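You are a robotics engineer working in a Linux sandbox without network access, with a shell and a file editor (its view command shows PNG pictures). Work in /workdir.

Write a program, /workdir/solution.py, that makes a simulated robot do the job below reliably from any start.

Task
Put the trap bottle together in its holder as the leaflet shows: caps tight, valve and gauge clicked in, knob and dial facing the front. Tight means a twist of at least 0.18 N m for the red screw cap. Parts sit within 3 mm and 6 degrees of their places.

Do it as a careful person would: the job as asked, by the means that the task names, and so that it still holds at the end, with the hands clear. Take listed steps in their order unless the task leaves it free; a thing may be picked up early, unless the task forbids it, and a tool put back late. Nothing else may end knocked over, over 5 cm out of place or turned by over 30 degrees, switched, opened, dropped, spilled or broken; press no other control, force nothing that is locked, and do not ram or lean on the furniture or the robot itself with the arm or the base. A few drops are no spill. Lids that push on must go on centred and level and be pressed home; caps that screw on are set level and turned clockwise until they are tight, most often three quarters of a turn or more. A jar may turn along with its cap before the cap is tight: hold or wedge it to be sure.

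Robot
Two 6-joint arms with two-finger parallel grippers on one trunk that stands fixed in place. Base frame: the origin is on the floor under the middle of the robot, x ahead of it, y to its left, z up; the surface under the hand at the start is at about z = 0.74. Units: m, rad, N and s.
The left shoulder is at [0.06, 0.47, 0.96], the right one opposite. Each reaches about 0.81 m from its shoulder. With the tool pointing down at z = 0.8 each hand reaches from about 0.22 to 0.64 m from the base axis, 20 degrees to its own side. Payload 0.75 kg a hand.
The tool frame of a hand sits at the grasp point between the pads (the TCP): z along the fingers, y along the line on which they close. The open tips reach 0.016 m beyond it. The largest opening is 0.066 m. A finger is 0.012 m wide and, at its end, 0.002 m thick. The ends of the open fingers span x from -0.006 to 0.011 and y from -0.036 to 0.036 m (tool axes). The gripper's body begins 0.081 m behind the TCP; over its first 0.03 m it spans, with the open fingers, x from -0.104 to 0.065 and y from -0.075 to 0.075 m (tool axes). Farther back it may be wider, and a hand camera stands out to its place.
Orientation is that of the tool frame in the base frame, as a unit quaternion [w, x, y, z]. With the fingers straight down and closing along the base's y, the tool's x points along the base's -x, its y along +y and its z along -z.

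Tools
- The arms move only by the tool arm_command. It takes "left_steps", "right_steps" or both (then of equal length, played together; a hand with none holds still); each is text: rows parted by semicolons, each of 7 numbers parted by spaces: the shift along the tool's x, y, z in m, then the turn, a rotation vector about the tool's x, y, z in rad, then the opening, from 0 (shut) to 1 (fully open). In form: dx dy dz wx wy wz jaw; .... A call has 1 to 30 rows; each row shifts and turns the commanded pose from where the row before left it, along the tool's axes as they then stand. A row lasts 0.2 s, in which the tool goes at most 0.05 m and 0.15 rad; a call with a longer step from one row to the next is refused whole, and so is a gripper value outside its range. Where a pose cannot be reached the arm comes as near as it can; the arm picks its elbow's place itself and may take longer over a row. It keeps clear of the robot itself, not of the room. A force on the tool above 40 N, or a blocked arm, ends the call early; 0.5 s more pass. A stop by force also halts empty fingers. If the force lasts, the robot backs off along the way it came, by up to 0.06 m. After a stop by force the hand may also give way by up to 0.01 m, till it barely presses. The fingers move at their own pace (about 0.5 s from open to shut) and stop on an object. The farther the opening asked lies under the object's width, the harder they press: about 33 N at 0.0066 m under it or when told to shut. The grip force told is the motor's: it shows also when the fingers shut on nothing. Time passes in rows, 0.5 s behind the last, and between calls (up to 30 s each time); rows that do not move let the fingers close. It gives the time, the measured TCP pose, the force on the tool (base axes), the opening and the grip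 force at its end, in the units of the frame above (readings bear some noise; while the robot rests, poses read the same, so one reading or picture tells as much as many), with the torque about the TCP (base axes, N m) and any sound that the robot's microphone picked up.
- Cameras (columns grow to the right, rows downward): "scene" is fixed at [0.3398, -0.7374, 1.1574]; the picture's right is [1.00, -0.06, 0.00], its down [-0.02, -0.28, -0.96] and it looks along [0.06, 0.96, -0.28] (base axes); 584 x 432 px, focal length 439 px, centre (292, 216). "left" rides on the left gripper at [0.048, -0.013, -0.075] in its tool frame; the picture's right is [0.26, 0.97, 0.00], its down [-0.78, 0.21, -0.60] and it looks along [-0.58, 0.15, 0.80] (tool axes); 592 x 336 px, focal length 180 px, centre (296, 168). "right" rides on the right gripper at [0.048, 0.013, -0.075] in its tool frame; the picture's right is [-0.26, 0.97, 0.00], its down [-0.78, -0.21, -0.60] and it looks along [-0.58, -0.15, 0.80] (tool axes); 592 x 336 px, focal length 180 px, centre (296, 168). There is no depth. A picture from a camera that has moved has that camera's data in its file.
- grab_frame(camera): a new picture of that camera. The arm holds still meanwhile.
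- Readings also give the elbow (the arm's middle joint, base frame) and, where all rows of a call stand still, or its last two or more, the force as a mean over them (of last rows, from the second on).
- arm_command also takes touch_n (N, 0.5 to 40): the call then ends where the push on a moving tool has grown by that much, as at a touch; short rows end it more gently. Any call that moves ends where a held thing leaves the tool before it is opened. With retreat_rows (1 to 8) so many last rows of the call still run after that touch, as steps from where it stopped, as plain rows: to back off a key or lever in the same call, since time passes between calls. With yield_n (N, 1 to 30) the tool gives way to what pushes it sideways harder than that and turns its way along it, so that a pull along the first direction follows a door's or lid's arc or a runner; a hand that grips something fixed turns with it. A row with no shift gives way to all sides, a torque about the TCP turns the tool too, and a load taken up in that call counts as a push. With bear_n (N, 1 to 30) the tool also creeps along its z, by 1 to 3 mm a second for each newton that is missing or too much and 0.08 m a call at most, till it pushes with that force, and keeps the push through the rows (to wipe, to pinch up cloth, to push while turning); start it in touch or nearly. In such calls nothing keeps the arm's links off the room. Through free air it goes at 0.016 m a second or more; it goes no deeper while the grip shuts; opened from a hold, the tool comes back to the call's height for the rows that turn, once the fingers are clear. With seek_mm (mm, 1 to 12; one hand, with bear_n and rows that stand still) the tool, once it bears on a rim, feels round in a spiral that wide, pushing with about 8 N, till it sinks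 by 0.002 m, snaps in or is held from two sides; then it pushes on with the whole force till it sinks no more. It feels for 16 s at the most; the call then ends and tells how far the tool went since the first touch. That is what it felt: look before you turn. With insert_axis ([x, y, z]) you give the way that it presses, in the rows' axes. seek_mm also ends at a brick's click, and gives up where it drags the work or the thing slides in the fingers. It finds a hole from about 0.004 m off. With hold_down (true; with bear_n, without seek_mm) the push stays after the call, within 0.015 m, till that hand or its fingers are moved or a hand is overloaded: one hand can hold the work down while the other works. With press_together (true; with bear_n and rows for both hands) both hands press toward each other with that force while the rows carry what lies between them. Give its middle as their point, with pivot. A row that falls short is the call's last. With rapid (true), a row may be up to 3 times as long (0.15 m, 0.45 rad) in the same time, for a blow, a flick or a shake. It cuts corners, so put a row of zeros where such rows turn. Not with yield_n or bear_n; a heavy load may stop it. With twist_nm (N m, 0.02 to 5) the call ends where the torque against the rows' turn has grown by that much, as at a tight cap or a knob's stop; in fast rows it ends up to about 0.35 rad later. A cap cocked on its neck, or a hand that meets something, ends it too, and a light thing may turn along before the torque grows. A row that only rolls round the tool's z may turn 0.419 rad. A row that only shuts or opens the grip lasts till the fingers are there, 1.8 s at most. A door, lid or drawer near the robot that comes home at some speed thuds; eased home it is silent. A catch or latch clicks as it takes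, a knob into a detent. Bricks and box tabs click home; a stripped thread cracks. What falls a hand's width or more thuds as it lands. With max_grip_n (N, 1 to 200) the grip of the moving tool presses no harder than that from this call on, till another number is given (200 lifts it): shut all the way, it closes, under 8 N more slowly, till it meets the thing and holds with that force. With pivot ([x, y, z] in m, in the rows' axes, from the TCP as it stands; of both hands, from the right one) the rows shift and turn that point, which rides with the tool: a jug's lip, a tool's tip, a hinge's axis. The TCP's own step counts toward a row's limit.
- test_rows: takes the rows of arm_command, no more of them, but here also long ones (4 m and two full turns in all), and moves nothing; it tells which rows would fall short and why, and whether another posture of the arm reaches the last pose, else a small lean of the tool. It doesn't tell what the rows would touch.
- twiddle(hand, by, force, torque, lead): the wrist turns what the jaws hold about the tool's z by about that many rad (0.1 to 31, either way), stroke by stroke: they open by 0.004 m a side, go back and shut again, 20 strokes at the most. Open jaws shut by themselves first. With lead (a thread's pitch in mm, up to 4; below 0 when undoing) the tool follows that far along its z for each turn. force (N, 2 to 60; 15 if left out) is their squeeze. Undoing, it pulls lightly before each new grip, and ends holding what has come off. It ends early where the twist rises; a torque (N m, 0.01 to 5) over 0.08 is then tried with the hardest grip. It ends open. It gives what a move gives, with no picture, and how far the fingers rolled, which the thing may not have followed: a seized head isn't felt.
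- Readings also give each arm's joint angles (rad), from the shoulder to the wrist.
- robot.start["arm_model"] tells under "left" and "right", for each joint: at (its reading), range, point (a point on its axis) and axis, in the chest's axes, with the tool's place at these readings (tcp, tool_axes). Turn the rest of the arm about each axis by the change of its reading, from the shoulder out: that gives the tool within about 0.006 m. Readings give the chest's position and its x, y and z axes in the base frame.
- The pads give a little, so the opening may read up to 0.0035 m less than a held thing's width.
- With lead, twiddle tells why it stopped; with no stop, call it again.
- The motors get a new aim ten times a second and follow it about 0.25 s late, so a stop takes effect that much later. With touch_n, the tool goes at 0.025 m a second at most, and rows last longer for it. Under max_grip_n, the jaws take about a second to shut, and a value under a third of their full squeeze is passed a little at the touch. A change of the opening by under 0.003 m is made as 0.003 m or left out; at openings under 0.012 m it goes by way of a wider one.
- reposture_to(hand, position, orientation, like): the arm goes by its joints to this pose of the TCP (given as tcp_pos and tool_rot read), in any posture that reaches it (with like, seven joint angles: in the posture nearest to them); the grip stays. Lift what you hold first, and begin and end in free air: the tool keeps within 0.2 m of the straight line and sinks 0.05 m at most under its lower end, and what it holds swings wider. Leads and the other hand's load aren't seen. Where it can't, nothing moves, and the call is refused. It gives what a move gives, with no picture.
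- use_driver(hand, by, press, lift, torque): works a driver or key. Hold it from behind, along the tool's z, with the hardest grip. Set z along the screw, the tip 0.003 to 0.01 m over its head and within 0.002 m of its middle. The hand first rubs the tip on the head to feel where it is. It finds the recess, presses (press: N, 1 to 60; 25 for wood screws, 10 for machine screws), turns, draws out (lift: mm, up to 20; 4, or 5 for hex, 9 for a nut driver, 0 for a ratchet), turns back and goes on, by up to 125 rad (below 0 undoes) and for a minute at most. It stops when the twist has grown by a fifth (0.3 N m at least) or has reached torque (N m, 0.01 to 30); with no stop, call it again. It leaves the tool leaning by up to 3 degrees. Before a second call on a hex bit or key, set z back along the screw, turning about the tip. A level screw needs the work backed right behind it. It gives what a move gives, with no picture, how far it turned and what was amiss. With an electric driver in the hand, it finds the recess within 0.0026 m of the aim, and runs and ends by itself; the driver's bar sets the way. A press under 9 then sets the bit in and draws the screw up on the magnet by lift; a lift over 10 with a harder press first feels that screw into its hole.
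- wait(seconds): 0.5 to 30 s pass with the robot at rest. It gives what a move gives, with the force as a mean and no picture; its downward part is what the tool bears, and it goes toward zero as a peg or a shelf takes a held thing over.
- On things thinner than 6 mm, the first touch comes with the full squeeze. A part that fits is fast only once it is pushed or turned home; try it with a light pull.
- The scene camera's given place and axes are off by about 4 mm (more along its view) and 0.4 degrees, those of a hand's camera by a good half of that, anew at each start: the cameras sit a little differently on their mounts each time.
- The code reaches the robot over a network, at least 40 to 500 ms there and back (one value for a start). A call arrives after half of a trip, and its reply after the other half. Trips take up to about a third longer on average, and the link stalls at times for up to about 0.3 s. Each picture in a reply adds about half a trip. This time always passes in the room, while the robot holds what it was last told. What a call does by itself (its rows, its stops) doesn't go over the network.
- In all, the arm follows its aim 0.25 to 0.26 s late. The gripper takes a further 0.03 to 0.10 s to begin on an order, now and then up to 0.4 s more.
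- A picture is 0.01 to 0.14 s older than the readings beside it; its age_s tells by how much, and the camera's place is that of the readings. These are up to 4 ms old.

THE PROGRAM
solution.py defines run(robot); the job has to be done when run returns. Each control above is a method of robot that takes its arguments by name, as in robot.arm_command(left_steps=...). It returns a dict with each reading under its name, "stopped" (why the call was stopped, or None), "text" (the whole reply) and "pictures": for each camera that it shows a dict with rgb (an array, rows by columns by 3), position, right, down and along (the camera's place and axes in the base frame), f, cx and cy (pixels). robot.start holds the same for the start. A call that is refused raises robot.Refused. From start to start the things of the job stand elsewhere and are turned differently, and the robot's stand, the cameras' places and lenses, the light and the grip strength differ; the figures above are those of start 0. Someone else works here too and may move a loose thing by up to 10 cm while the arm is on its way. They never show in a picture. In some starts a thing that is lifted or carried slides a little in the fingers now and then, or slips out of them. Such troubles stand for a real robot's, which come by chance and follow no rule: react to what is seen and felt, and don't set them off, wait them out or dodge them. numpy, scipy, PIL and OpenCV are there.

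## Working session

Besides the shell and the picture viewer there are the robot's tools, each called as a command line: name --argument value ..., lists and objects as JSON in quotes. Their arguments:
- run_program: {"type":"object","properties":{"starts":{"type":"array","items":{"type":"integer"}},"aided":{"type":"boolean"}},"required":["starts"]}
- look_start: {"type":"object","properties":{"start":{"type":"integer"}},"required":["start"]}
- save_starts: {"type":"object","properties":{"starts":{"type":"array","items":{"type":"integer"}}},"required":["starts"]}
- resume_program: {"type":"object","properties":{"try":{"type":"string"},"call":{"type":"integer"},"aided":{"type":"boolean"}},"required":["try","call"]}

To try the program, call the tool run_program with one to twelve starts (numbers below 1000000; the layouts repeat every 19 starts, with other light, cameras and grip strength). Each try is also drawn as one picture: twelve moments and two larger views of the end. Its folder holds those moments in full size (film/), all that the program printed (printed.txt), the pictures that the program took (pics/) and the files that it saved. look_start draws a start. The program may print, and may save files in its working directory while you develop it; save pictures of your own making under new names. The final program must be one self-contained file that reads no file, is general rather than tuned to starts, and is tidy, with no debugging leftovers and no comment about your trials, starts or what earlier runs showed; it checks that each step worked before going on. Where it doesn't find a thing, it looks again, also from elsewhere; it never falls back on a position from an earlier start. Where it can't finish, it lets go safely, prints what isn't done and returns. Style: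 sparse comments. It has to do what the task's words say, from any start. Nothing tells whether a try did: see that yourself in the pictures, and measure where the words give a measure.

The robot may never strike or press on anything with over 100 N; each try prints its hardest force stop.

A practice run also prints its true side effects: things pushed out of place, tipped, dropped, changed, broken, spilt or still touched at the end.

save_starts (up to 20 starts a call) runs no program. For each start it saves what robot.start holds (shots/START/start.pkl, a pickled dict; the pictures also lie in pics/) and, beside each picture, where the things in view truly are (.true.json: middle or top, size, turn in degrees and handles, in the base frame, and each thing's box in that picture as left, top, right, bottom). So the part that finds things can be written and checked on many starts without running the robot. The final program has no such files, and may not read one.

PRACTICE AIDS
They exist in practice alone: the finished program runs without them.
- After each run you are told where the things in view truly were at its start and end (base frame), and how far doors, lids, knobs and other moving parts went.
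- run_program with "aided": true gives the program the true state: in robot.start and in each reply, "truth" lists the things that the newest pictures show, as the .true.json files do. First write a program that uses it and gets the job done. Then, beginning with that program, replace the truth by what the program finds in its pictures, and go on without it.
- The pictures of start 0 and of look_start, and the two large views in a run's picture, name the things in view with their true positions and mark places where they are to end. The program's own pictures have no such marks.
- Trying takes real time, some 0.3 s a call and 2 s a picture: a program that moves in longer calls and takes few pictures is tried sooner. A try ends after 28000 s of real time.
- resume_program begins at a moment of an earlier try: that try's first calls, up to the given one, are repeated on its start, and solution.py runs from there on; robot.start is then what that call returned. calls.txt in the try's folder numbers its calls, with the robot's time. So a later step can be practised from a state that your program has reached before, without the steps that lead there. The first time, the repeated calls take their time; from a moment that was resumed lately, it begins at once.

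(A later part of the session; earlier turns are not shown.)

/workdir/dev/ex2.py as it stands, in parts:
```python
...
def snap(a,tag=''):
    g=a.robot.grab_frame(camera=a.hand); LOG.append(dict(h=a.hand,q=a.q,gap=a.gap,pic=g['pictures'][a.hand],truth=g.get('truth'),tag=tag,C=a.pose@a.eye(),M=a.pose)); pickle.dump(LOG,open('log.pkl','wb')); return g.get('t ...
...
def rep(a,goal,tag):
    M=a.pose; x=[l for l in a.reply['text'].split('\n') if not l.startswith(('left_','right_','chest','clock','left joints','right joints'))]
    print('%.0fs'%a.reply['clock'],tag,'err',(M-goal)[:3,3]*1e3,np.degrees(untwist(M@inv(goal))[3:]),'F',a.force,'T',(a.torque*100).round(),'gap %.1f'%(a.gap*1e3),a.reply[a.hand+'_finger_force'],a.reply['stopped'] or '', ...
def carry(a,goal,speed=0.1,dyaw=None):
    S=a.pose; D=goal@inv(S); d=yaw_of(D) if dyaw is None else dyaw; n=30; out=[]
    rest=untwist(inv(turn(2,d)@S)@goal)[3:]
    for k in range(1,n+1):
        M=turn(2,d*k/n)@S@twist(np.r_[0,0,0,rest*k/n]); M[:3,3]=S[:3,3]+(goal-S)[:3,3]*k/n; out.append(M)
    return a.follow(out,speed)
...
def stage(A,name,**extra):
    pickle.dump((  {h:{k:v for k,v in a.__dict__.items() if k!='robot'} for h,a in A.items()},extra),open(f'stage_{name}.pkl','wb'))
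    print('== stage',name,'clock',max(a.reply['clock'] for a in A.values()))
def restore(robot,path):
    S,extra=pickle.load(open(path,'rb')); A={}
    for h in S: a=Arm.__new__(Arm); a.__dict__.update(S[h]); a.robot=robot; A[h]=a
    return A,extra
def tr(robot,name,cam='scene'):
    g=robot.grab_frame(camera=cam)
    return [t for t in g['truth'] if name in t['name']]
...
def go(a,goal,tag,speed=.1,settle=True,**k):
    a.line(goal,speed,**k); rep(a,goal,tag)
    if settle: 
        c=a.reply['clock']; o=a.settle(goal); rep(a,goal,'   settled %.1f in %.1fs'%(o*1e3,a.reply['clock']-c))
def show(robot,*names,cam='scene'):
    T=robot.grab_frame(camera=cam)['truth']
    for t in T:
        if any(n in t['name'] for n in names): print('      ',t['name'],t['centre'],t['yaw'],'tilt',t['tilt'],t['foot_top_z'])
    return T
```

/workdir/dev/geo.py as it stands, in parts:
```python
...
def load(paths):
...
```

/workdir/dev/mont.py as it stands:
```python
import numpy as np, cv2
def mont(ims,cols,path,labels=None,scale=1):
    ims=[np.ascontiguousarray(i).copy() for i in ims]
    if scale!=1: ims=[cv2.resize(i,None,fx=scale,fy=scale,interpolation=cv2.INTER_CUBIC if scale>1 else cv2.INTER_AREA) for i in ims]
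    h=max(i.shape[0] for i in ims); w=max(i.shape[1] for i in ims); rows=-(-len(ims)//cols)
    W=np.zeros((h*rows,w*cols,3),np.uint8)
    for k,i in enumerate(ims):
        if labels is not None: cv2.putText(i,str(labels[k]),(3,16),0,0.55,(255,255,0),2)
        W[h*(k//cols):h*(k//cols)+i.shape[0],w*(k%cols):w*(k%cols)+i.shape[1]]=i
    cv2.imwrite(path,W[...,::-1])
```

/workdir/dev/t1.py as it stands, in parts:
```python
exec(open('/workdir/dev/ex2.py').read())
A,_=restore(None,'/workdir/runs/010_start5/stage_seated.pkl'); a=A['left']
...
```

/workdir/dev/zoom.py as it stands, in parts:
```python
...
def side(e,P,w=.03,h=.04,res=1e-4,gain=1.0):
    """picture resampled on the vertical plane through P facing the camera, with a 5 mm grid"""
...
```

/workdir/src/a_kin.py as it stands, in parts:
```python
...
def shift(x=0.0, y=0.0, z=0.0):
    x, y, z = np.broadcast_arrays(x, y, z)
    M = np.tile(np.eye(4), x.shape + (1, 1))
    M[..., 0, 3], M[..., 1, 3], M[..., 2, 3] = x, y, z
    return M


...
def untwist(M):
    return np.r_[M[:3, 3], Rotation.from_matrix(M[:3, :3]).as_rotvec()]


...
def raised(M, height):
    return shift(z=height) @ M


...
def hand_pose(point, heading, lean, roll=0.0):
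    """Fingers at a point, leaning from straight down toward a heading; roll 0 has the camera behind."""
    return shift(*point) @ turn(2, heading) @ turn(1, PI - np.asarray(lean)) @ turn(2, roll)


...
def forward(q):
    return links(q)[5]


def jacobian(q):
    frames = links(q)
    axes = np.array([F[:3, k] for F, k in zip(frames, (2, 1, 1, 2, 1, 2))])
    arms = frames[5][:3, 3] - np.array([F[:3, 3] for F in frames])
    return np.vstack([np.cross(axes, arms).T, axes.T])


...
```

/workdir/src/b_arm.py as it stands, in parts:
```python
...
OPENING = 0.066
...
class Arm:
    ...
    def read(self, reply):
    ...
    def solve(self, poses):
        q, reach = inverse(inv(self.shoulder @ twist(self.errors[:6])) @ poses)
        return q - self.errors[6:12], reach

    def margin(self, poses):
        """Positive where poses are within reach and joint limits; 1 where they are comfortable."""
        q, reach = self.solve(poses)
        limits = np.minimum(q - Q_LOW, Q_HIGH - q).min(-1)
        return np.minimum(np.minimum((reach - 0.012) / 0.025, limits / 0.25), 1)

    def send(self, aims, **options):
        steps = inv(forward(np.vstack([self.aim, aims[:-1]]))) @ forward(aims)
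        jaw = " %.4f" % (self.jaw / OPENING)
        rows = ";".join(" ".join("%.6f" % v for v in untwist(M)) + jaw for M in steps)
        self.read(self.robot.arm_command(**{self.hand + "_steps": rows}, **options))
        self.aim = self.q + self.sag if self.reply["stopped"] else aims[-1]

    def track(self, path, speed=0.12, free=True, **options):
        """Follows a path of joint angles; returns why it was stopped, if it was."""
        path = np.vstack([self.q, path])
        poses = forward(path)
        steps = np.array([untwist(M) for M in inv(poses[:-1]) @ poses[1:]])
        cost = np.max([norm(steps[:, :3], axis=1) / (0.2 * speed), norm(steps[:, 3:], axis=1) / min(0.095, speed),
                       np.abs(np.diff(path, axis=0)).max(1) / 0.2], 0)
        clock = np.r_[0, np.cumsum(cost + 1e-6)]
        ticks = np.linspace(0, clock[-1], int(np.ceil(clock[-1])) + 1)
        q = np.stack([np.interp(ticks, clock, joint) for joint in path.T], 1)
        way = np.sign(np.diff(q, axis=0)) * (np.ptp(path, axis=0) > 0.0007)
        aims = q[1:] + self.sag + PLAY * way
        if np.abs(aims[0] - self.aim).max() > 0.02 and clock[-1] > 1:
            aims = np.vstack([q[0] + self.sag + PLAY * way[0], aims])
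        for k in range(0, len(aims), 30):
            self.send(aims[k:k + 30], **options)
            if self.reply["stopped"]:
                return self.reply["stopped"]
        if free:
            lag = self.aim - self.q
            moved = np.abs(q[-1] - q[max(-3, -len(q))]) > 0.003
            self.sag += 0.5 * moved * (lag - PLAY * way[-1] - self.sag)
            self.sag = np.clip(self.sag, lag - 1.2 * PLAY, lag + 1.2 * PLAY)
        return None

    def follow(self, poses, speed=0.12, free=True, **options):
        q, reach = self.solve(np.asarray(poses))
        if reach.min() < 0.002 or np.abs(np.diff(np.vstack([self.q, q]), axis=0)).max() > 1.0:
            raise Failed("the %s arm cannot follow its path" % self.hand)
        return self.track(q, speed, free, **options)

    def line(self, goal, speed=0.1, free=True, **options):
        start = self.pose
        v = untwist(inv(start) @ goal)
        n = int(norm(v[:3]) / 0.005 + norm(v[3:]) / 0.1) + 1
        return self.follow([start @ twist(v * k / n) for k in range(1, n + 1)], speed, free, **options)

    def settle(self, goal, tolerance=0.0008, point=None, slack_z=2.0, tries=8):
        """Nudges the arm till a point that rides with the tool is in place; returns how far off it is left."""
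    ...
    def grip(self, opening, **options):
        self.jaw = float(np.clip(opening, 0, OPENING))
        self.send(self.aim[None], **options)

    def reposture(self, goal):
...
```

View /workdir/v/a.png

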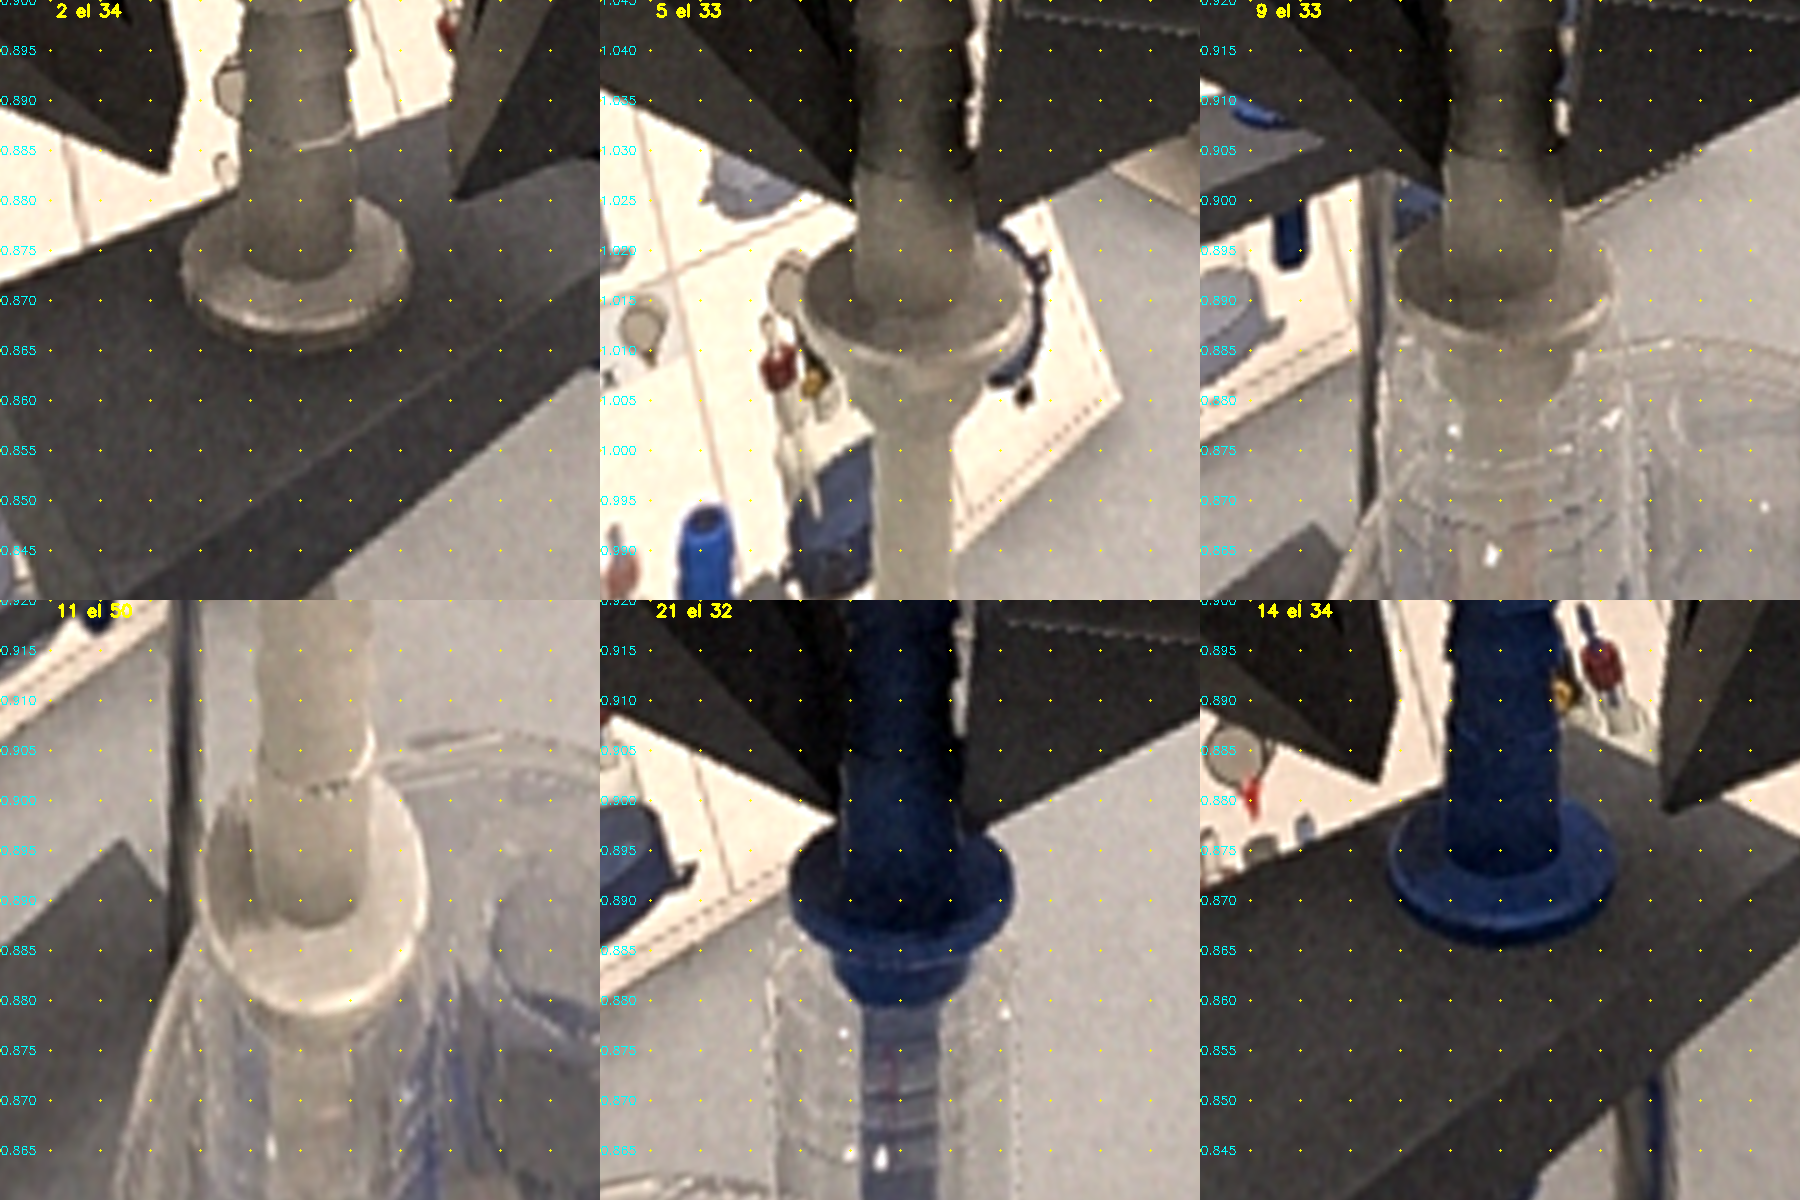

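```bash
cd /workdir && python3 - <<'EOF'
import sys; sys.path.insert(0,'/workdir/dev')
from zoom import *
L=pickle.load(open('/workdir/runs/010_start5/log.pkl','rb')); K=pickle.load(open('/workdir/runs/012_start5/log.pkl','rb'))
ims=[];lab=[]
for e,P in ((L[9],(.4825,.0033,.88)),(L[5],(.4725,-.2155,.874)),(K[17],(.4835,.003,.88)),(K[19],(.4835,.003,.88)),(K[22],(.4835,.003,.88)),(K[24],(.4835,.003,.88))):
    im,el=side(e,np.array(P),h=.03,gain=1.3); ims.append(im); lab.append('      el %.0f'%(el))
mont(ims,3,'/workdir/v/a.png',lab)
for t in K[24]['truth']:
    if 'tube' in t['name'] or 'bottle' in t['name']: print(t)
EOF
```

```text
{'name': 'three-neck bottle', 'centre': [0.47, 0.04, 0.816], 'size': [0.113, 0.14, 0.14], 'yaw': -90.0, 'tilt': 0, 'foot_top_z': [0.746, 0.886]}
{'name': 'long dip tube', 'centre': [0.484, 0.078, 0.852], 'size': [0.023, 0.023, 0.158], 'yaw': -86.0, 'tilt': 1, 'foot_top_z': [0.773, 0.931]}
{'name': 'short outlet tube', 'centre': [0.483, 0.003, 0.895], 'size': [0.023, 0.023, 0.072], 'yaw': -88.0, 'tilt': 0, 'foot_top_z': [0.859, 0.931]}
{'name': 'tube stand', 'centre': [0.577, 0.089, 0.806], 'size': [0.11, 0.07, 0.132], 'yaw': -77.0, 'tilt': 0, 'foot_top_z': [0.74, 0.872]}
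```

View /workdir/v/a.png

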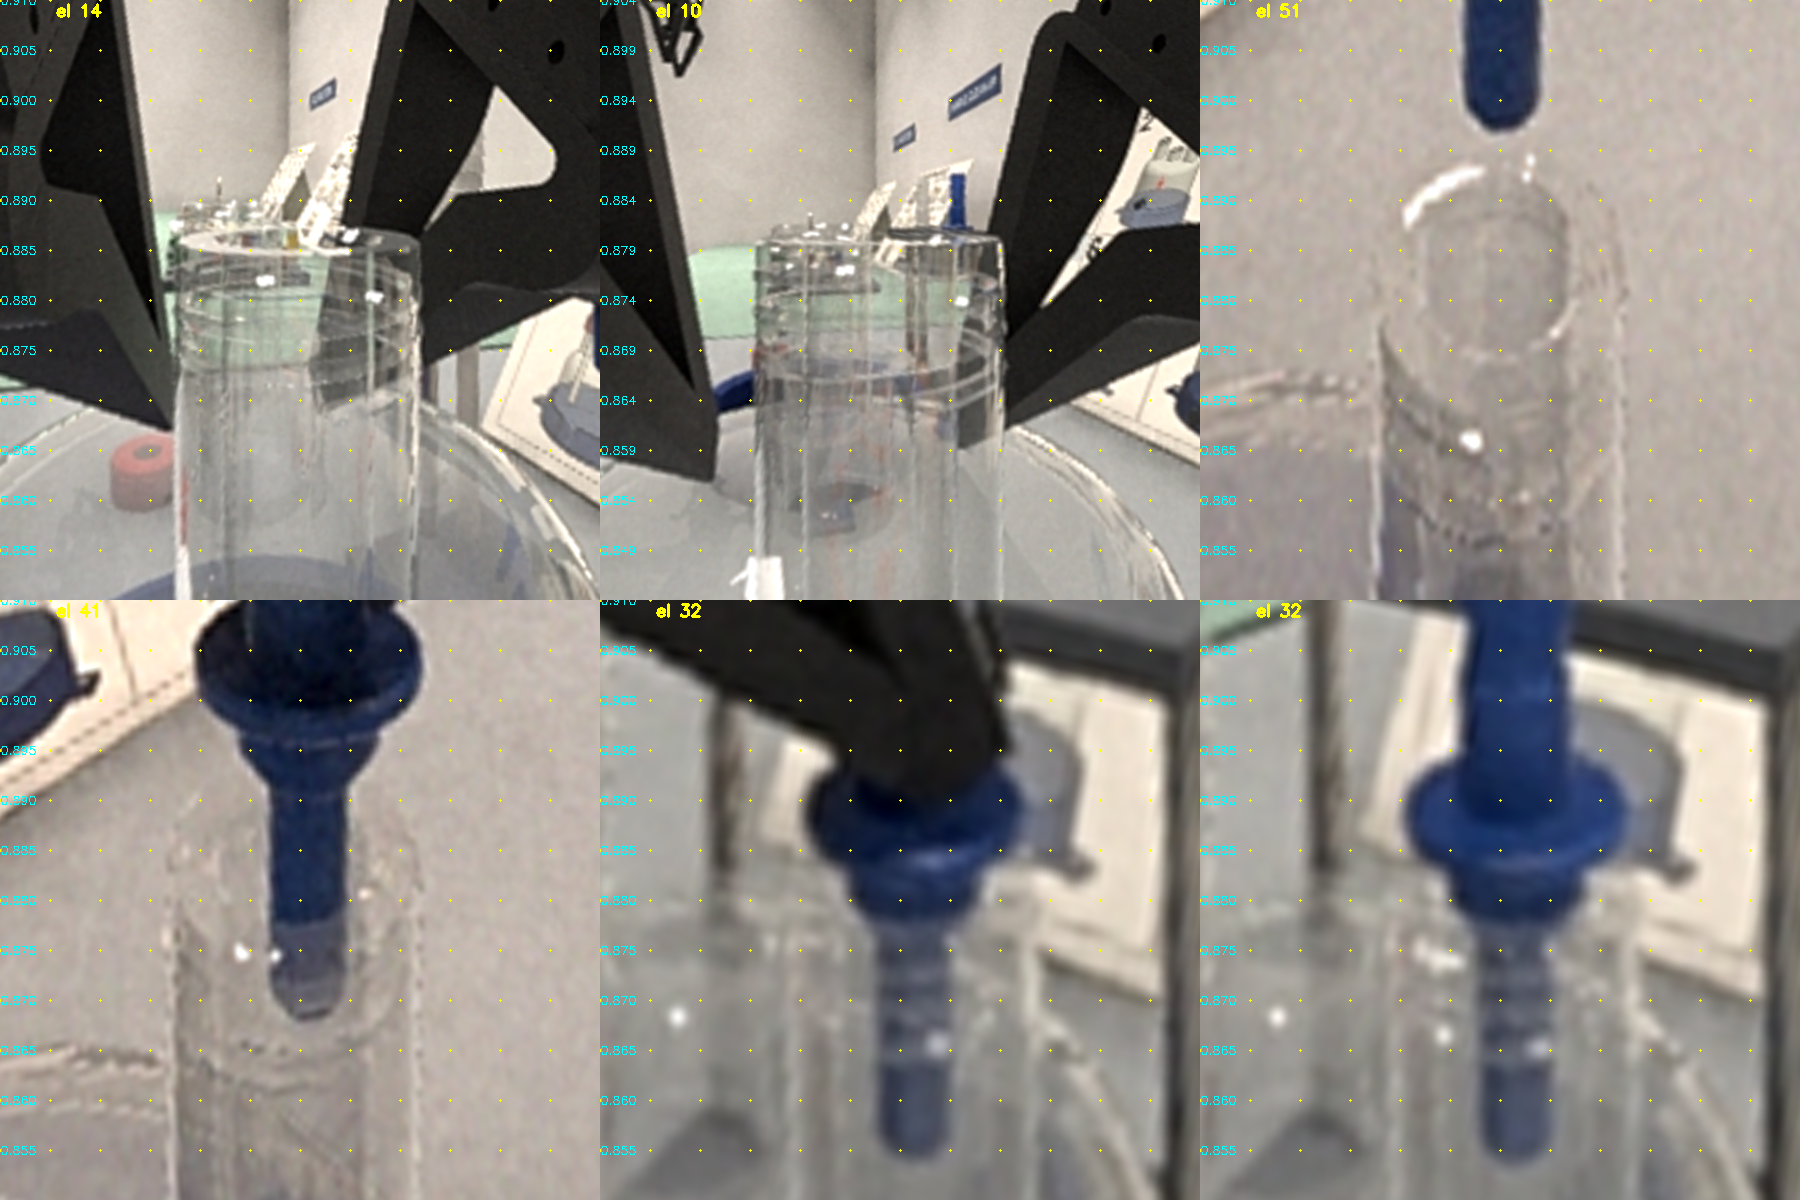

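```bash
cd /workdir && cat > solution.py <<'EOF'
exec(open('/workdir/dev/ex2.py').read())
def run(robot):
    A,_=restore(robot,'/workdir/runs/012_start5/stage_tubes.pkl'); a=A['left']; b=A['right']
    for name,p in (('short',(.483,.003,.914)),('long',(.484,.078,.914))):
        h=np.arctan2(p[1]-.47,p[0]-.06); P=hand_pose(p,h,rad(33))
        go(a,raised(P,.045),'pre',settle=False); go(a,P,'at',.04); a.grip(0); rep(a,P,'grip'); show(robot,name)
        q0=a.solve(P)[0]; J=jacobian(q0)
        K=np.array([43,265,227,37,37,10.4])
        for F in (4,8,12,16,20,25,30):
            dq=J[:3].T@np.array([0,0,-F])/K
            a.send((q0+a.sag+dq+PLAY*np.clip(dq/.003,-1,1))[None]); rep(a,P,'push %d'%F); show(robot,name)
        snap(a); snap(b)
        a.line(a.pose,free=False); rep(a,P,'relax'); a.grip(.03); go(a,raised(P,.045),'up',settle=False); show(robot,name,'bottle')
    stage(A,'tubes')
EOF
```

```text
(no output)
```

resume_program --try "012_start5" --call 135 --aided true

```text
start 5: the program crashed; ended at 119 s after 21 calls; force stops 0; side effects: wb outlet is still touched; picture: runs/013_start5/film.png
truly, at the start (base frame, m): three-neck bottle middle [0.484, -0.227, 0.81], turned -2.0 degrees; long dip tube middle [0.571, 0.114, 0.833], turned -78.0 degrees; short outlet tube middle [0.582, 0.064, 0.876], turned -78.0 degrees; red screw cap middle [0.452, 0.202, 0.749], turned 38.0 degrees; red screw cap middle [0.349, 0.12, 0.749], turned -97.0 degrees; vent valve middle [0.291, -0.027, 0.782], turned -85.0 degrees; vacuum gauge middle [0.304, -0.091, 0.789], turned -85.0 degrees; fitting block middle [0.302, -0.061, 0.753], turned -85.0 degrees; tube stand middle [0.577, 0.089, 0.806], turned -78.0 degrees; orange lead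 middle [0.359, -0.352, 0.743]; orange plug middle [0.451, -0.329, 0.746], turned 90.0 degrees; orange plug middle [0.451, -0.376, 0.746], turned 90.0 degrees; orange plug middle [0.451, -0.424, 0.746], turned 90.0 degrees; orange lead middle [0.359, -0.447, 0.743]
truly, at the end (base frame, m): three-neck bottle middle [0.468, 0.042, 0.816], turned -91.0 degrees; long dip tube middle [0.483, 0.079, 0.852], turned -89.0 degrees; short outlet tube middle [0.48, 0.005, 0.891], turned -91.0 degrees; red screw cap middle [0.452, 0.202, 0.749], turned 38.0 degrees; red screw cap middle [0.349, 0.12, 0.749], turned -97.0 degrees; vent valve middle [0.291, -0.027, 0.782], turned -85.0 degrees; vacuum gauge middle [0.304, -0.091, 0.789], turned -85.0 degrees; tube stand middle [0.577, 0.089, 0.806], turned -78.0 degrees; fitting block middle [0.302, -0.061, 0.753], turned -85.0 degrees; leaflet middle [0.773, 0.022, 0.873], turned -79.0 degrees; orange plug middle [0.451, -0.329, 0.746], turned 90.0 degrees; orange lead middle [0.359, -0.352, 0.743]; orange plug middle [0.451, -0.376, 0.746], turned 90.0 degrees; orange plug middle [0.451, -0.424, 0.746], turned 90.0 degrees
1] F [-5.1  5.  -0.8] T [-4. -1.  1.] gap 29.6 0.2 
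111s at err [0.  0.3 0.8] [-0.   0.2  0.1] F [ 1.7 -1.3  2. ] T [ 8.  5. -2.] gap 29.6 0.1 
111s    settled 0.5 in 0.0s err [0.  0.3 0.8] [-0.   0.2  0.1] F [ 1.7 -1.3  2. ] T [ 8.  5. -2.] gap 29.6 0.1 
112s grip err [ 0.1  0.9 -0. ] [0.1 0.3 0.2] F [0.2 0.3 2.5] T [18.  4.  2.] gap 10.5 30.9 
       short outlet tube [0.484, 0.002, 0.895] -88.0 tilt 1 [0.859, 0.931]
113s push 4 err [ 0.   1.  -0.1] [-0.1  0.2  0.2] F [ 2.9 -2.6 10.8] T [-1. -7. -1.] gap 10.5 31.0 
       short outlet tube [0.484, 0.002, 0.895] -88.0 tilt 1 [0.859, 0.931]
114s push 8 err [-0.3  1.4 -0.2] [0.1 0.4 0.2] F [ 0.4  0.2 10.6] T [-20. -14.   1.] gap 10.5 30.9 
       short outlet tube [0.483, 0.003, 0.895] -88.0 tilt 1 [0.859, 0.931]
115s push 12 err [-0.7  2.1 -0.6] [0.2 0.6 0.3] F [ 1.6 -2.6 14.3] T [-24. -21.   2.] gap 10.5 31.4 
       short outlet tube [0.483, 0.003, 0.894] -88.0 tilt 1 [0.858, 0.931]
115s push 16 err [-1.   2.6 -0.8] [0.4 0.7 0.2] F [ 3.9 -4.4 17.6] T [-28. -23.  -3.] gap 10.5 31.3 
       short outlet tube [0.483, 0.004, 0.894] -89.0 tilt 2 [0.858, 0.931]
116s push 20 err [-2.7  4.4 -2.5] [1.  1.3 0.3] F [ 2.1 -2.9 20.3] T [-24. -27.   1.] gap 10.5 30.9 
       short outlet tube [0.481, 0.005, 0.893] -89.0 tilt 3 [0.856, 0.929]
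117s push 25 err [-3.4  4.7 -3.5] [1.3 1.4 0.2] F [ 8.2 -7.9 22.7] T [-15. -18.  -3.] gap 10.5 31.0 
       short outlet tube [0.48, 0.005, 0.892] -90.0 tilt 3 [0.855, 0.928]
118s push 30 err [-4.   5.  -4.3] [1.4 1.6 0.2] F [ 9.2 -9.3 23.9] T [-31. -32.   3.] gap 10.9 30.7 
       short outlet tube [0.48, 0.005, 0.891] -91.0 tilt 4 [0.854, 0.928]
Traceback (most recent call last):
  File "solution.py", line 13, in run
    a.line(a.pose,free=False); rep(a,P,'relax'); a.grip(.03); go(a,raised(P,.045),'up',settle=False); show(robot,name,'bottle')
    ~~~~~~^^^^^^^^^^^^^^^^^^^
  File "<string>", line 119, in line
  File "<string>", line 113, in follow
  File "<string>", line 99, in track
  File "<string>", line 81, in send
Refused: row 1 steps farther than a row can; nothing moved
```

```bash
cd /workdir && python3 - <<'EOF'
s=open('src/b_arm.py').read()
old=s[s.index("    def send("):s.index("    def track(")]
new='''    def send(self, aims, **options):
        jaw = " %.4f" % (self.jaw / OPENING)
        chain = [self.aim]
        for aim in aims:
            v = untwist(inv(forward(chain[-1])) @ forward(aim))
            chain += list(np.linspace(chain[-1], aim, int(max(norm(v[:3]) / 0.045, norm(v[3:]) / 0.135)) + 2)[1:])
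        for k in range(0, len(chain) - 1, 30):
            poses = forward(np.array(chain[k:k + 31]))
            rows = ";".join(" ".join("%.6f" % v for v in untwist(M)) + jaw for M in inv(poses[:-1]) @ poses[1:])
            self.read(self.robot.arm_command(**{self.hand + "_steps": rows}, **options))
            self.aim = self.q + self.sag if self.reply["stopped"] else chain[k:k + 31][-1]
            if self.reply["stopped"]:
                break
        return self.reply["stopped"]

'''
s=s.replace(old,new)
old=s[s.index("        for k in range(0, len(aims), 30):"):s.index("        if free:")]
s=s.replace(old,'''        if self.send(aims, **options):
            return self.reply["stopped"]
''')
open('src/b_arm.py','w').write(s)
EOF
```

```text
(no output)
```

resume_program --try "012_start5" --call 135 --aided true

```text
start 5: the program ran to its end; ended at 141 s after 52 calls; force stops 0; side effects: none; picture: runs/014_start5/film.png
truly, at the start (base frame, m): three-neck bottle middle [0.484, -0.227, 0.81], turned -2.0 degrees; long dip tube middle [0.571, 0.114, 0.833], turned -78.0 degrees; short outlet tube middle [0.582, 0.064, 0.876], turned -78.0 degrees; red screw cap middle [0.452, 0.202, 0.749], turned 38.0 degrees; red screw cap middle [0.349, 0.12, 0.749], turned -97.0 degrees; vent valve middle [0.291, -0.027, 0.782], turned -85.0 degrees; vacuum gauge middle [0.304, -0.091, 0.789], turned -85.0 degrees; fitting block middle [0.302, -0.061, 0.753], turned -85.0 degrees; tube stand middle [0.577, 0.089, 0.806], turned -78.0 degrees; orange lead middle [0.359, -0.352, 0.743]; orange plug middle [0.451, -0.329, 0.746], turned 90.0 degrees; orange plug middle [0.451, -0.376, 0.746], turned 90.0 degrees; orange plug middle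 [0.451, -0.424, 0.746], turned 90.0 degrees; orange lead middle [0.359, -0.447, 0.743]
truly, at the end (base frame, m): three-neck bottle middle [0.469, 0.041, 0.816], turned -88.0 degrees; long dip tube middle [0.481, 0.078, 0.847], turned -87.0 degrees; short outlet tube middle [0.482, 0.005, 0.891], turned -88.0 degrees; red screw cap middle [0.452, 0.202, 0.749], turned 38.0 degrees; red screw cap middle [0.349, 0.12, 0.749], turned -97.0 degrees; vent valve middle [0.291, -0.027, 0.782], turned -85.0 degrees; vacuum gauge middle [0.304, -0.091, 0.789], turned -85.0 degrees; tube stand middle [0.577, 0.089, 0.806], turned -78.0 degrees; fitting block middle [0.302, -0.061, 0.753], turned -85.0 degrees; leaflet middle [0.773, 0.022, 0.873], turned -79.0 degrees; orange plug middle [0.451, -0.329, 0.746], turned 90.0 degrees; orange lead middle [0.359, -0.352, 0.743]; orange plug middle [0.451, -0.376, 0.746], turned 90.0 degrees; orange plug middle [0.451, -0.424, 0.746], turned 90.0 degrees
.  -8.7 25.5] T [-27. -33.   0.] gap 10.5 30.7 
       short outlet tube [0.48, 0.005, 0.891] -90.0 tilt 4 [0.854, 0.928]
120s relax err [-4.2  4.1 -5. ] [1.3 1.5 0.2] F [ 3.1 -3.7  2.5] T [ 6. -6.  4.] gap 10.5 30.4 
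122s up err [-0.   1.  -0.9] [ 0.4 -0.1  0. ] F [-0.3  0.5 -2.1] T [-9. -5. -1.] gap 29.6 0.1 
       three-neck bottle [0.468, 0.042, 0.816] -91.0 tilt 0 [0.746, 0.886]
       short outlet tube [0.48, 0.005, 0.891] -90.0 tilt 4 [0.854, 0.928]
124s pre err [ 0.  -0.2  2.5] [-0.5  0.1  0.3] F [ 4.8 -3.6  0.4] T [4. 7. 4.] gap 29.6 0.1 
126s at err [ 0.3 -0.8  0.4] [ 0.1 -0.2 -0.3] F [ 2.5 -1.   2. ] T [4. 4. 0.] gap 29.6 0.1 
129s    settled 0.3 in 3.2s err [-0.3 -0.1  0.1] [-0.   0.1 -0.1] F [-1.4  1.7  0.1] T [-1. -8. -3.] gap 29.6 0.0 
130s grip err [-0.3  0.1 -0.2] [-0.1  0.2  0. ] F [-2.1  2.2  0.9] T [ -2. -15.  -6.] gap 10.5 30.9 
       long dip tube [0.483, 0.079, 0.852] -89.0 tilt 1 [0.773, 0.931]
131s push 4 err [-0.7  0.6 -0.4] [ 0.3  0.1 -0. ] F [ 0.2 -1.1  6.9] T [-17. -14.  -4.] gap 10.5 31.1 
       long dip tube [0.482, 0.079, 0.852] -89.0 tilt 0 [0.772, 0.931]
132s push 8 err [-0.9  0.8 -0.7] [0.3 0.3 0.1] F [ 2.5 -2.5  8.8] T [ -6. -17.   0.] gap 10.5 31.5 
       long dip tube [0.482, 0.079, 0.851] -89.0 tilt 0 [0.772, 0.93]
133s push 12 err [-2.1  2.2 -4.6] [ 1.   0.8 -0. ] F [ 2.5 -3.4 12.1] T [-12.   0.  -2.] gap 10.5 31.0 
       long dip tube [0.481, 0.08, 0.847] -89.0 tilt 1 [0.768, 0.926]
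134s push 16 err [-2.1  2.6 -4.6] [0.9 1.  0. ] F [ 2.6 -2.7 16.1] T [-23. -18.   2.] gap 10.5 31.0 
       long dip tube [0.481, 0.08, 0.847] -88.0 tilt 1 [0.768, 0.927]
135s push 20 err [-2.2  3.  -4.6] [1. 1. 0.] F [ 6.4 -3.7 19.3] T [-18. -13.   1.] gap 10.5 31.3 
       long dip tube [0.481, 0.08, 0.847] -88.0 tilt 1 [0.768, 0.927]
135s push 25 err [-3.1  4.5 -5.8] [1.3 1.6 0.2] F [ 6.4 -4.9 21.9] T [-23. -18.   3.] gap 10.5 30.8 
       long dip tube [0.48, 0.081, 0.848] -89.0 tilt 2 [0.768, 0.927]
136s push 30 err [-3.7  6.  -6.7] [1.7 1.8 0.2] F [ 8.1 -7.8 29.2] T [-16.  -5.  -3.] gap 10.5 31.2 
       long dip tube [0.48, 0.082, 0.848] -89.0 tilt 2 [0.768, 0.927]
138s relax err [-4.4  5.3 -7. ] [1.7 1.8 0.1] F [ 3.8 -3.2 -2.5] T [-16.  -9.   1.] gap 10.5 30.5 
140s up err [ 0.1 -0.3  1.2] [-0.1 -0.1 -0. ] F [-0.8 -0.3 -2.4] T [-3. -1. -6.] gap 30.6 0.1 
       three-neck bottle [0.469, 0.041, 0.816] -88.0 tilt 0 [0.746, 0.886]
       long dip tube [0.481, 0.078, 0.847] -87.0 tilt 1 [0.768, 0.926]
== stage tubes clock 140.5
```

```bash
cd /workdir && tail -1 runs/014_start5/calls.txt && cat >> dev/ex2.py <<'EOF'
SENT=[]
_send=Arm.send
def send(self,aims,**o):
    r=_send(self,aims,**o); SENT.append(dict(h=self.hand,aim=self.aim.copy(),q=self.q.copy(),F=self.force,T=self.torque,sag=self.sag.copy(),stop=r,o=o,t=self.reply['clock'])); pickle.dump(SENT,open('sent.pkl','wb')); return r
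Arm.send=send
def cap_truth(robot,near,cam='scene'):
    T=tr(robot,'screw cap',cam)
    if T:
        t=min(T,key=lambda t:norm(np.array(t['centre'][:2])-near[:2])); print('       cap',t['centre'],t['yaw'],'tilt',t['tilt'],t['foot_top_z']); return t
EOF
cat > solution.py <<'EOF'
exec(open('/workdir/dev/ex2.py').read())
def run(robot):
    A,_=restore(robot,'/workdir/runs/014_start5/stage_tubes.pkl'); a=A['left']; b=A['right']
    lean=rad(30); G=lambda p,h: hand_pose(p,h,lean)@shift(z=-.007)
    c=np.array([.452,.202,.752]); W=G(c,rad(-35)); n=np.array([.4808,.0782,.886]); h=rad(-43)
    print(a.margin(W),[a.margin(G(n,h+rad(d))).round(1) for d in range(-60,61,15)])
    a.reposture(raised(W,.1)); a.grip(.05); go(a,raised(W,.04),'pre'); snap(a); go(a,W,'at',.04); snap(a); a.grip(0); rep(a,W,'grip'); snap(a); cap_truth(robot,c)
    go(a,raised(W,.2),'lift',settle=False); snap(a); cap_truth(robot,c)
    P=G(n,h); carry(a,raised(P,.062)); go(a,raised(P,.056),'over'); snap(a); snap(b); cap_truth(robot,n); show(robot,'dip')
    stage(A,'over')
    for z in (.044,.034,.024,.014,.008,.004,0,-.004):
        go(a,raised(P,z),'down %g'%z,.03,False,free=False); cap_truth(robot,n)
        if z in (.034,.014,-.004): snap(a); snap(b)
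    show(robot,'dip','bottle')
    stage(A,'on')
EOF
```

```text
187 140.5 s grab_frame
```

resume_program --try "014_start5" --call 187 --aided true

```text
start 5: the program ran to its end; ended at 172 s after 50 calls; force stops 0; side effects: wb dip cap is still touched; picture: runs/015_start5/film.png
truly, at the start (base frame, m): three-neck bottle middle [0.484, -0.227, 0.81], turned -2.0 degrees; long dip tube middle [0.571, 0.114, 0.833], turned -78.0 degrees; short outlet tube middle [0.582, 0.064, 0.876], turned -78.0 degrees; red screw cap middle [0.452, 0.202, 0.749], turned 38.0 degrees; red screw cap middle [0.349, 0.12, 0.749], turned -97.0 degrees; vent valve middle [0.291, -0.027, 0.782], turned -85.0 degrees; vacuum gauge middle [0.304, -0.091, 0.789], turned -85.0 degrees; fitting block middle [0.302, -0.061, 0.753], turned -85.0 degrees; tube stand middle [0.577, 0.089, 0.806], turned -78.0 degrees; orange lead middle [0.359, -0.352, 0.743]; orange plug middle [0.451, -0.329, 0.746], turned 90.0 degrees; orange plug middle [0.451, -0.376, 0.746], turned 90.0 degrees; orange plug middle [0.451, -0.424, 0.746], turned 90.0 degrees; orange lead middle [0.359, -0.447, 0.743]
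truly, at the end (base frame, m): three-neck bottle middle [0.47, 0.039, 0.816], turned -89.0 degrees; long dip tube middle [0.483, 0.076, 0.847], turned -88.0 degrees; short outlet tube middle [0.484, 0.003, 0.891], turned -89.0 degrees; red screw cap middle [0.484, 0.076, 0.893], turned 32.0 degrees; red screw cap middle [0.349, 0.12, 0.749], turned -97.0 degrees; vent valve middle [0.291, -0.027, 0.782], turned -85.0 degrees; vacuum gauge middle [0.304, -0.091, 0.789], turned -85.0 degrees; tube stand middle [0.577, 0.089, 0.806], turned -78.0 degrees; fitting block middle [0.302, -0.061, 0.753], turned -85.0 degrees; leaflet middle [0.773, 0.022, 0.873], turned -79.0 degrees; orange plug middle [0.451, -0.329, 0.746], turned 90.0 degrees; orange lead middle [0.359, -0.352, 0.743]; orange plug middle [0.451, -0.376, 0.746], turned 90.0 degrees; orange plug middle [0.451, -0.424, 0.746], turned 90.0 degrees
F [ 0.5 -0.4  1.8] T [5. 5. 2.] gap 50.7 0.0 
146s    settled 0.5 in 0.8s err [0.2 0.4 0. ] [ 0.2  0.2 -0. ] F [-3.6  1.7  0.9] T [-3. -5.  3.] gap 50.7 0.0 
148s at err [ 2.1 -0.6  1.3] [-0.1  0.  -0. ] F [-3.   1.1  2.2] T [1. 8. 2.] gap 50.7 0.1 
154s    settled 0.3 in 5.8s err [ 0.3 -0.2 -0.1] [-0.3 -0.   0.2] F [ 1.3 -0.2  3.2] T [14.  3.  6.] gap 50.7 0.1 
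155s grip err [ 1.1  1.5 -0.2] [-0.2 -0.   0.4] F [0.5 0.3 4.7] T [-14. -13.   4.] gap 32.6 31.4 
       cap [0.452, 0.202, 0.75] 38.0 tilt 0 [0.74, 0.759]
158s lift err [0.9 2.5 3.6] [ 0.2 -0.7  0.5] F [-0.5  0.7 -3.1] T [ 1. -4.  0.] gap 32.6 31.1 
       cap [0.453, 0.205, 0.954] 38.0 tilt 1 [0.944, 0.963]
161s over err [ 0.7 -0.3 -0.7] [-0. -0. -0.] F [ 0.4 -1.4  1.7] T [6. 5. 3.] gap 32.3 30.7 
162s    settled 0.8 in 0.8s err [-0.   0.6 -1.1] [0.  0.3 0.2] F [ 3.7 -3.7 -0.1] T [ 0. -2. -7.] gap 32.3 30.8 
       cap [0.481, 0.079, 0.939] 32.0 tilt 0 [0.93, 0.949]
       long dip tube [0.481, 0.078, 0.847] -87.0 tilt 1 [0.768, 0.926]
== stage over clock 161.8
163s down 0.044 err [ 0.5  0.2 -0.5] [ 0.   0.  -0.1] F [0.  0.2 1.5] T [7. 3. 4.] gap 32.3 31.2 
       cap [0.481, 0.078, 0.927] 32.0 tilt 0 [0.918, 0.937]
164s down 0.034 err [ 0.5  0.5 -0.7] [ 0.3  0.2 -0.2] F [ 1.1 -0.1  1.3] T [ 7.  3. -1.] gap 32.3 31.0 
       cap [0.481, 0.079, 0.917] 32.0 tilt 0 [0.907, 0.927]
166s down 0.024 err [ 0.9  0.1 -0.9] [-0.   0.3  0.4] F [ 0.5 -1.5  1.8] T [ 5. 10. -3.] gap 32.3 31.0 
       cap [0.482, 0.078, 0.907] 33.0 tilt 0 [0.897, 0.916]
167s down 0.014 err [ 0.7  0.3 -0.8] [-0.1  0.2  0.4] F [ 0.7 -0.6  2.1] T [3. 4. 8.] gap 32.3 30.5 
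       cap [0.481, 0.078, 0.897] 33.0 tilt 0 [0.887, 0.907]
168s down 0.008 err [0.3 0.7 0.4] [-0.1  0.   0.3] F [0.8 1.2 3.6] T [13. 32. -1.] gap 32.3 30.9 
       cap [0.481, 0.078, 0.892] 33.0 tilt 0 [0.883, 0.902]
169s down 0.004 err [ 1.4 -0.2  4.3] [-0.4 -0.3  0.4] F [-1.4  1.1  7.5] T [19. 26. -3.] gap 32.3 31.4 
       cap [0.482, 0.078, 0.892] 33.0 tilt 0 [0.883, 0.902]
170s down 0 err [ 2.6 -1.1  8.4] [-0.6 -0.6  0.3] F [-2.7  4.  10.3] T [16. 28.  2.] gap 32.3 31.6 
       cap [0.483, 0.077, 0.892] 32.0 tilt 0 [0.883, 0.902]
172s down -0.004 err [ 3.2 -1.6 12.4] [-0.8 -0.8  0.3] F [-5.6  6.2 15.4] T [ 9. 28.  1.] gap 32.3 30.9 
       cap [0.484, 0.076, 0.893] 32.0 tilt 0 [0.883, 0.902]
       three-neck bottle [0.47, 0.039, 0.816] -89.0 tilt 0 [0.746, 0.887]
       long dip tube [0.483, 0.076, 0.847] -88.0 tilt 0 [0.768, 0.927]
== stage on clock 171.8
```

```bash
cd /workdir && tail -1 runs/015_start5/calls.txt && head -1 runs/015_start5/printed.txt && cat > solution.py <<'EOF'
exec(open('/workdir/dev/ex2.py').read())
def run(robot):
    A,_=restore(robot,'/workdir/runs/015_start5/stage_on.pkl'); a=A['left']; b=A['right']
    lean=rad(30); G=lambda p,h: hand_pose(p,h,lean)@shift(z=-.007)
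    n=np.array([.4825,.0775,.8945]); h0=-43; h=h0
    for s in range(6):
        while h>h0-44:
            h2=h-15; a.follow([raised(G(n,rad(x)),-.0015) for x in np.linspace(h,h2,4)[1:]],.06,free=False); h=h2
            rep(a,G(n,rad(h)),'turn %d'%h); t=cap_truth(robot,n)
            if abs(a.torque[2])>.3: break
        snap(a)
        if abs(a.torque[2])>.3: break
        a.grip(.046); a.follow([G(n,rad(x)) for x in np.linspace(h,h0+45,12)]); h=h0+45
        n[2]=t['foot_top_z'][0]+.0115; a.settle(G(n,rad(h))); a.grip(0); rep(a,G(n,rad(h)),'grip'); cap_truth(robot,n)
    a.grip(.046); go(a,raised(a.pose,.05),'up',settle=False); snap(a); snap(b); cap_truth(robot,n); show(robot,'dip','bottle')
    stage(A,'cap1')
EOF
```

```text
237 172.2 s grab_frame
-0.8083413964690377 [np.float64(1.0), np.float64(1.0), np.float64(1.0), np.float64(1.0), np.float64(1.0), np.float64(1.0), np.float64(1.0), np.float64(1.0), np.float64(1.0)]
```

resume_program --try "015_start5" --call 237 --aided true

```text
start 5: the program ran to its end; ended at 288 s after 111 calls; force stops 0; side effects: none; picture: runs/016_start5/film.png
truly, at the start (base frame, m): three-neck bottle middle [0.484, -0.227, 0.81], turned -2.0 degrees; long dip tube middle [0.571, 0.114, 0.833], turned -78.0 degrees; short outlet tube middle [0.582, 0.064, 0.876], turned -78.0 degrees; red screw cap middle [0.452, 0.202, 0.749], turned 38.0 degrees; red screw cap middle [0.349, 0.12, 0.749], turned -97.0 degrees; vent valve middle [0.291, -0.027, 0.782], turned -85.0 degrees; vacuum gauge middle [0.304, -0.091, 0.789], turned -85.0 degrees; fitting block middle [0.302, -0.061, 0.753], turned -85.0 degrees; tube stand middle [0.577, 0.089, 0.806], turned -78.0 degrees; orange lead middle [0.359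, -0.352, 0.743]; orange plug middle [0.451, -0.329, 0.746], turned 90.0 degrees; orange plug middle [0.451, -0.376, 0.746], turned 90.0 degrees; orange plug middle [0.451, -0.424, 0.746], turned 90.0 degrees; orange lead middle [0.359, -0.447, 0.743]
truly, at the end (base frame, m): three-neck bottle middle [0.47, 0.04, 0.816], turned -91.0 degrees; long dip tube middle [0.484, 0.077, 0.847], turned -90.0 degrees; short outlet tube middle [0.482, 0.003, 0.891], turned -91.0 degrees; red screw cap middle [0.484, 0.077, 0.887], turned -103.0 degrees; red screw cap middle [0.349, 0.12, 0.749], turned -97.0 degrees; vent valve middle [0.291, -0.027, 0.782], turned -85.0 degrees; vacuum gauge middle [0.304, -0.091, 0.789], turned -85.0 degrees; tube stand middle [0.577, 0.089, 0.806], turned -78.0 degrees; fitting block middle [0.302, -0.061, 0.753], turned -85.0 degrees; leaflet middle [0.773, 0.022, 0.873], turned -79.0 degrees; orange plug middle [0.451, -0.329, 0.746], turned 90.0 degrees; orange lead middle [0.359, -0.352, 0.743]; orange plug middle [0.451, -0.376, 0.746], turned 90.0 degrees; orange plug middle [0.451, -0.424, 0.746], turned 90.0 degrees
30.7 
       cap [0.485, 0.078, 0.889] 62.0 tilt 0 [0.88, 0.899]
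248s turn -28 err [ 0.3  1.7 -1.1] [-0.  -0.2  0.3] F [ 4.1 -4.3 -0.5] T [26. 12.  5.] gap 32.3 30.8 
       cap [0.484, 0.078, 0.889] 47.0 tilt 0 [0.879, 0.899]
250s turn -43 err [ 0.6  1.9 -1.1] [-0.1 -0.2  0.6] F [ 3.4 -2.5  0. ] T [  2. -10.   5.] gap 32.3 31.1 
       cap [0.484, 0.078, 0.889] 33.0 tilt 0 [0.879, 0.898]
252s turn -58 err [ 0.6  2.1 -1. ] [-0.2 -0.3  0.4] F [-3.3  2.8  1.3] T [7. 5. 9.] gap 32.3 31.4 
       cap [0.484, 0.078, 0.889] 18.0 tilt 0 [0.879, 0.898]
254s turn -73 err [ 1.4  2.  -0.8] [-0.2 -0.2  0.5] F [-3.9  3.2  1.6] T [18.  8.  8.] gap 32.3 31.3 
       cap [0.484, 0.078, 0.888] 3.0 tilt 0 [0.879, 0.898]
256s turn -88 err [ 1.4  1.9 -0.9] [-0.  -0.4  0.4] F [-4.2  3.   1.5] T [ 8. 18.  7.] gap 32.3 31.3 
       cap [0.484, 0.078, 0.888] -12.0 tilt 0 [0.879, 0.898]
263s grip err [ 0.4  0.1 -0.5] [0.1 0.1 0.2] F [-4.2  5.4  0.1] T [  7. -30.   4.] gap 32.3 31.0 
       cap [0.484, 0.077, 0.888] -12.0 tilt 0 [0.879, 0.898]
265s turn -13 err [ 1.2  0.2 -0.6] [ 0.1 -0.1  0.4] F [ 4.1 -5.4 -1.3] T [14. 12. 11.] gap 32.3 31.4 
       cap [0.485, 0.077, 0.888] -27.0 tilt 0 [0.879, 0.898]
267s turn -28 err [ 1.2  0.6 -0.7] [-0.  -0.   0.3] F [ 4.8 -4.6 -1.8] T [11.  4.  6.] gap 32.3 31.1 
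       cap [0.485, 0.077, 0.888] -42.0 tilt 0 [0.879, 0.898]
269s turn -43 err [ 1.1  0.9 -0.5] [-0.1 -0.1  0.5] F [ 5.1 -4.5 -1.4] T [11. 11.  4.] gap 32.3 30.2 
       cap [0.484, 0.078, 0.888] -57.0 tilt 0 [0.878, 0.897]
271s turn -58 err [ 1.3  0.9 -0.4] [-0.1 -0.1  0. ] F [-2.3  2.3  0.2] T [10.  2.  3.] gap 32.3 31.0 
       cap [0.484, 0.078, 0.888] -73.0 tilt 0 [0.878, 0.897]
273s turn -73 err [ 1.6  1.1 -0.2] [-0.1 -0.2  0.2] F [-3.5  3.4 -0.4] T [-3. 18. 12.] gap 32.3 31.4 
       cap [0.484, 0.078, 0.888] -88.0 tilt 0 [0.878, 0.897]
275s turn -88 err [ 1.7  0.9 -0.4] [-0.   0.  -0.1] F [-6.3  4.  -0.3] T [-13. -15.   7.] gap 32.3 31.0 
       cap [0.484, 0.078, 0.887] -103.0 tilt 0 [0.878, 0.897]
285s grip err [-0.2  0.4  0.2] [0.1 0.2 0.1] F [-0.1  0.   0.1] T [-5.  8. -2.] gap 32.3 31.2 
       cap [0.484, 0.078, 0.887] -103.0 tilt 0 [0.878, 0.897]
288s up err [ 1.1 -0.2  1.5] [ 0.2 -0.2  0.1] F [-0.4  0.6 -2.7] T [-5. -1. -2.] gap 46.2 0.0 
       cap [0.484, 0.077, 0.887] -103.0 tilt 0 [0.878, 0.897]
       three-neck bottle [0.47, 0.04, 0.816] -91.0 tilt 0 [0.746, 0.886]
       long dip tube [0.484, 0.077, 0.847] -90.0 tilt 0 [0.768, 0.926]
== stage cap1 clock 287.8
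```

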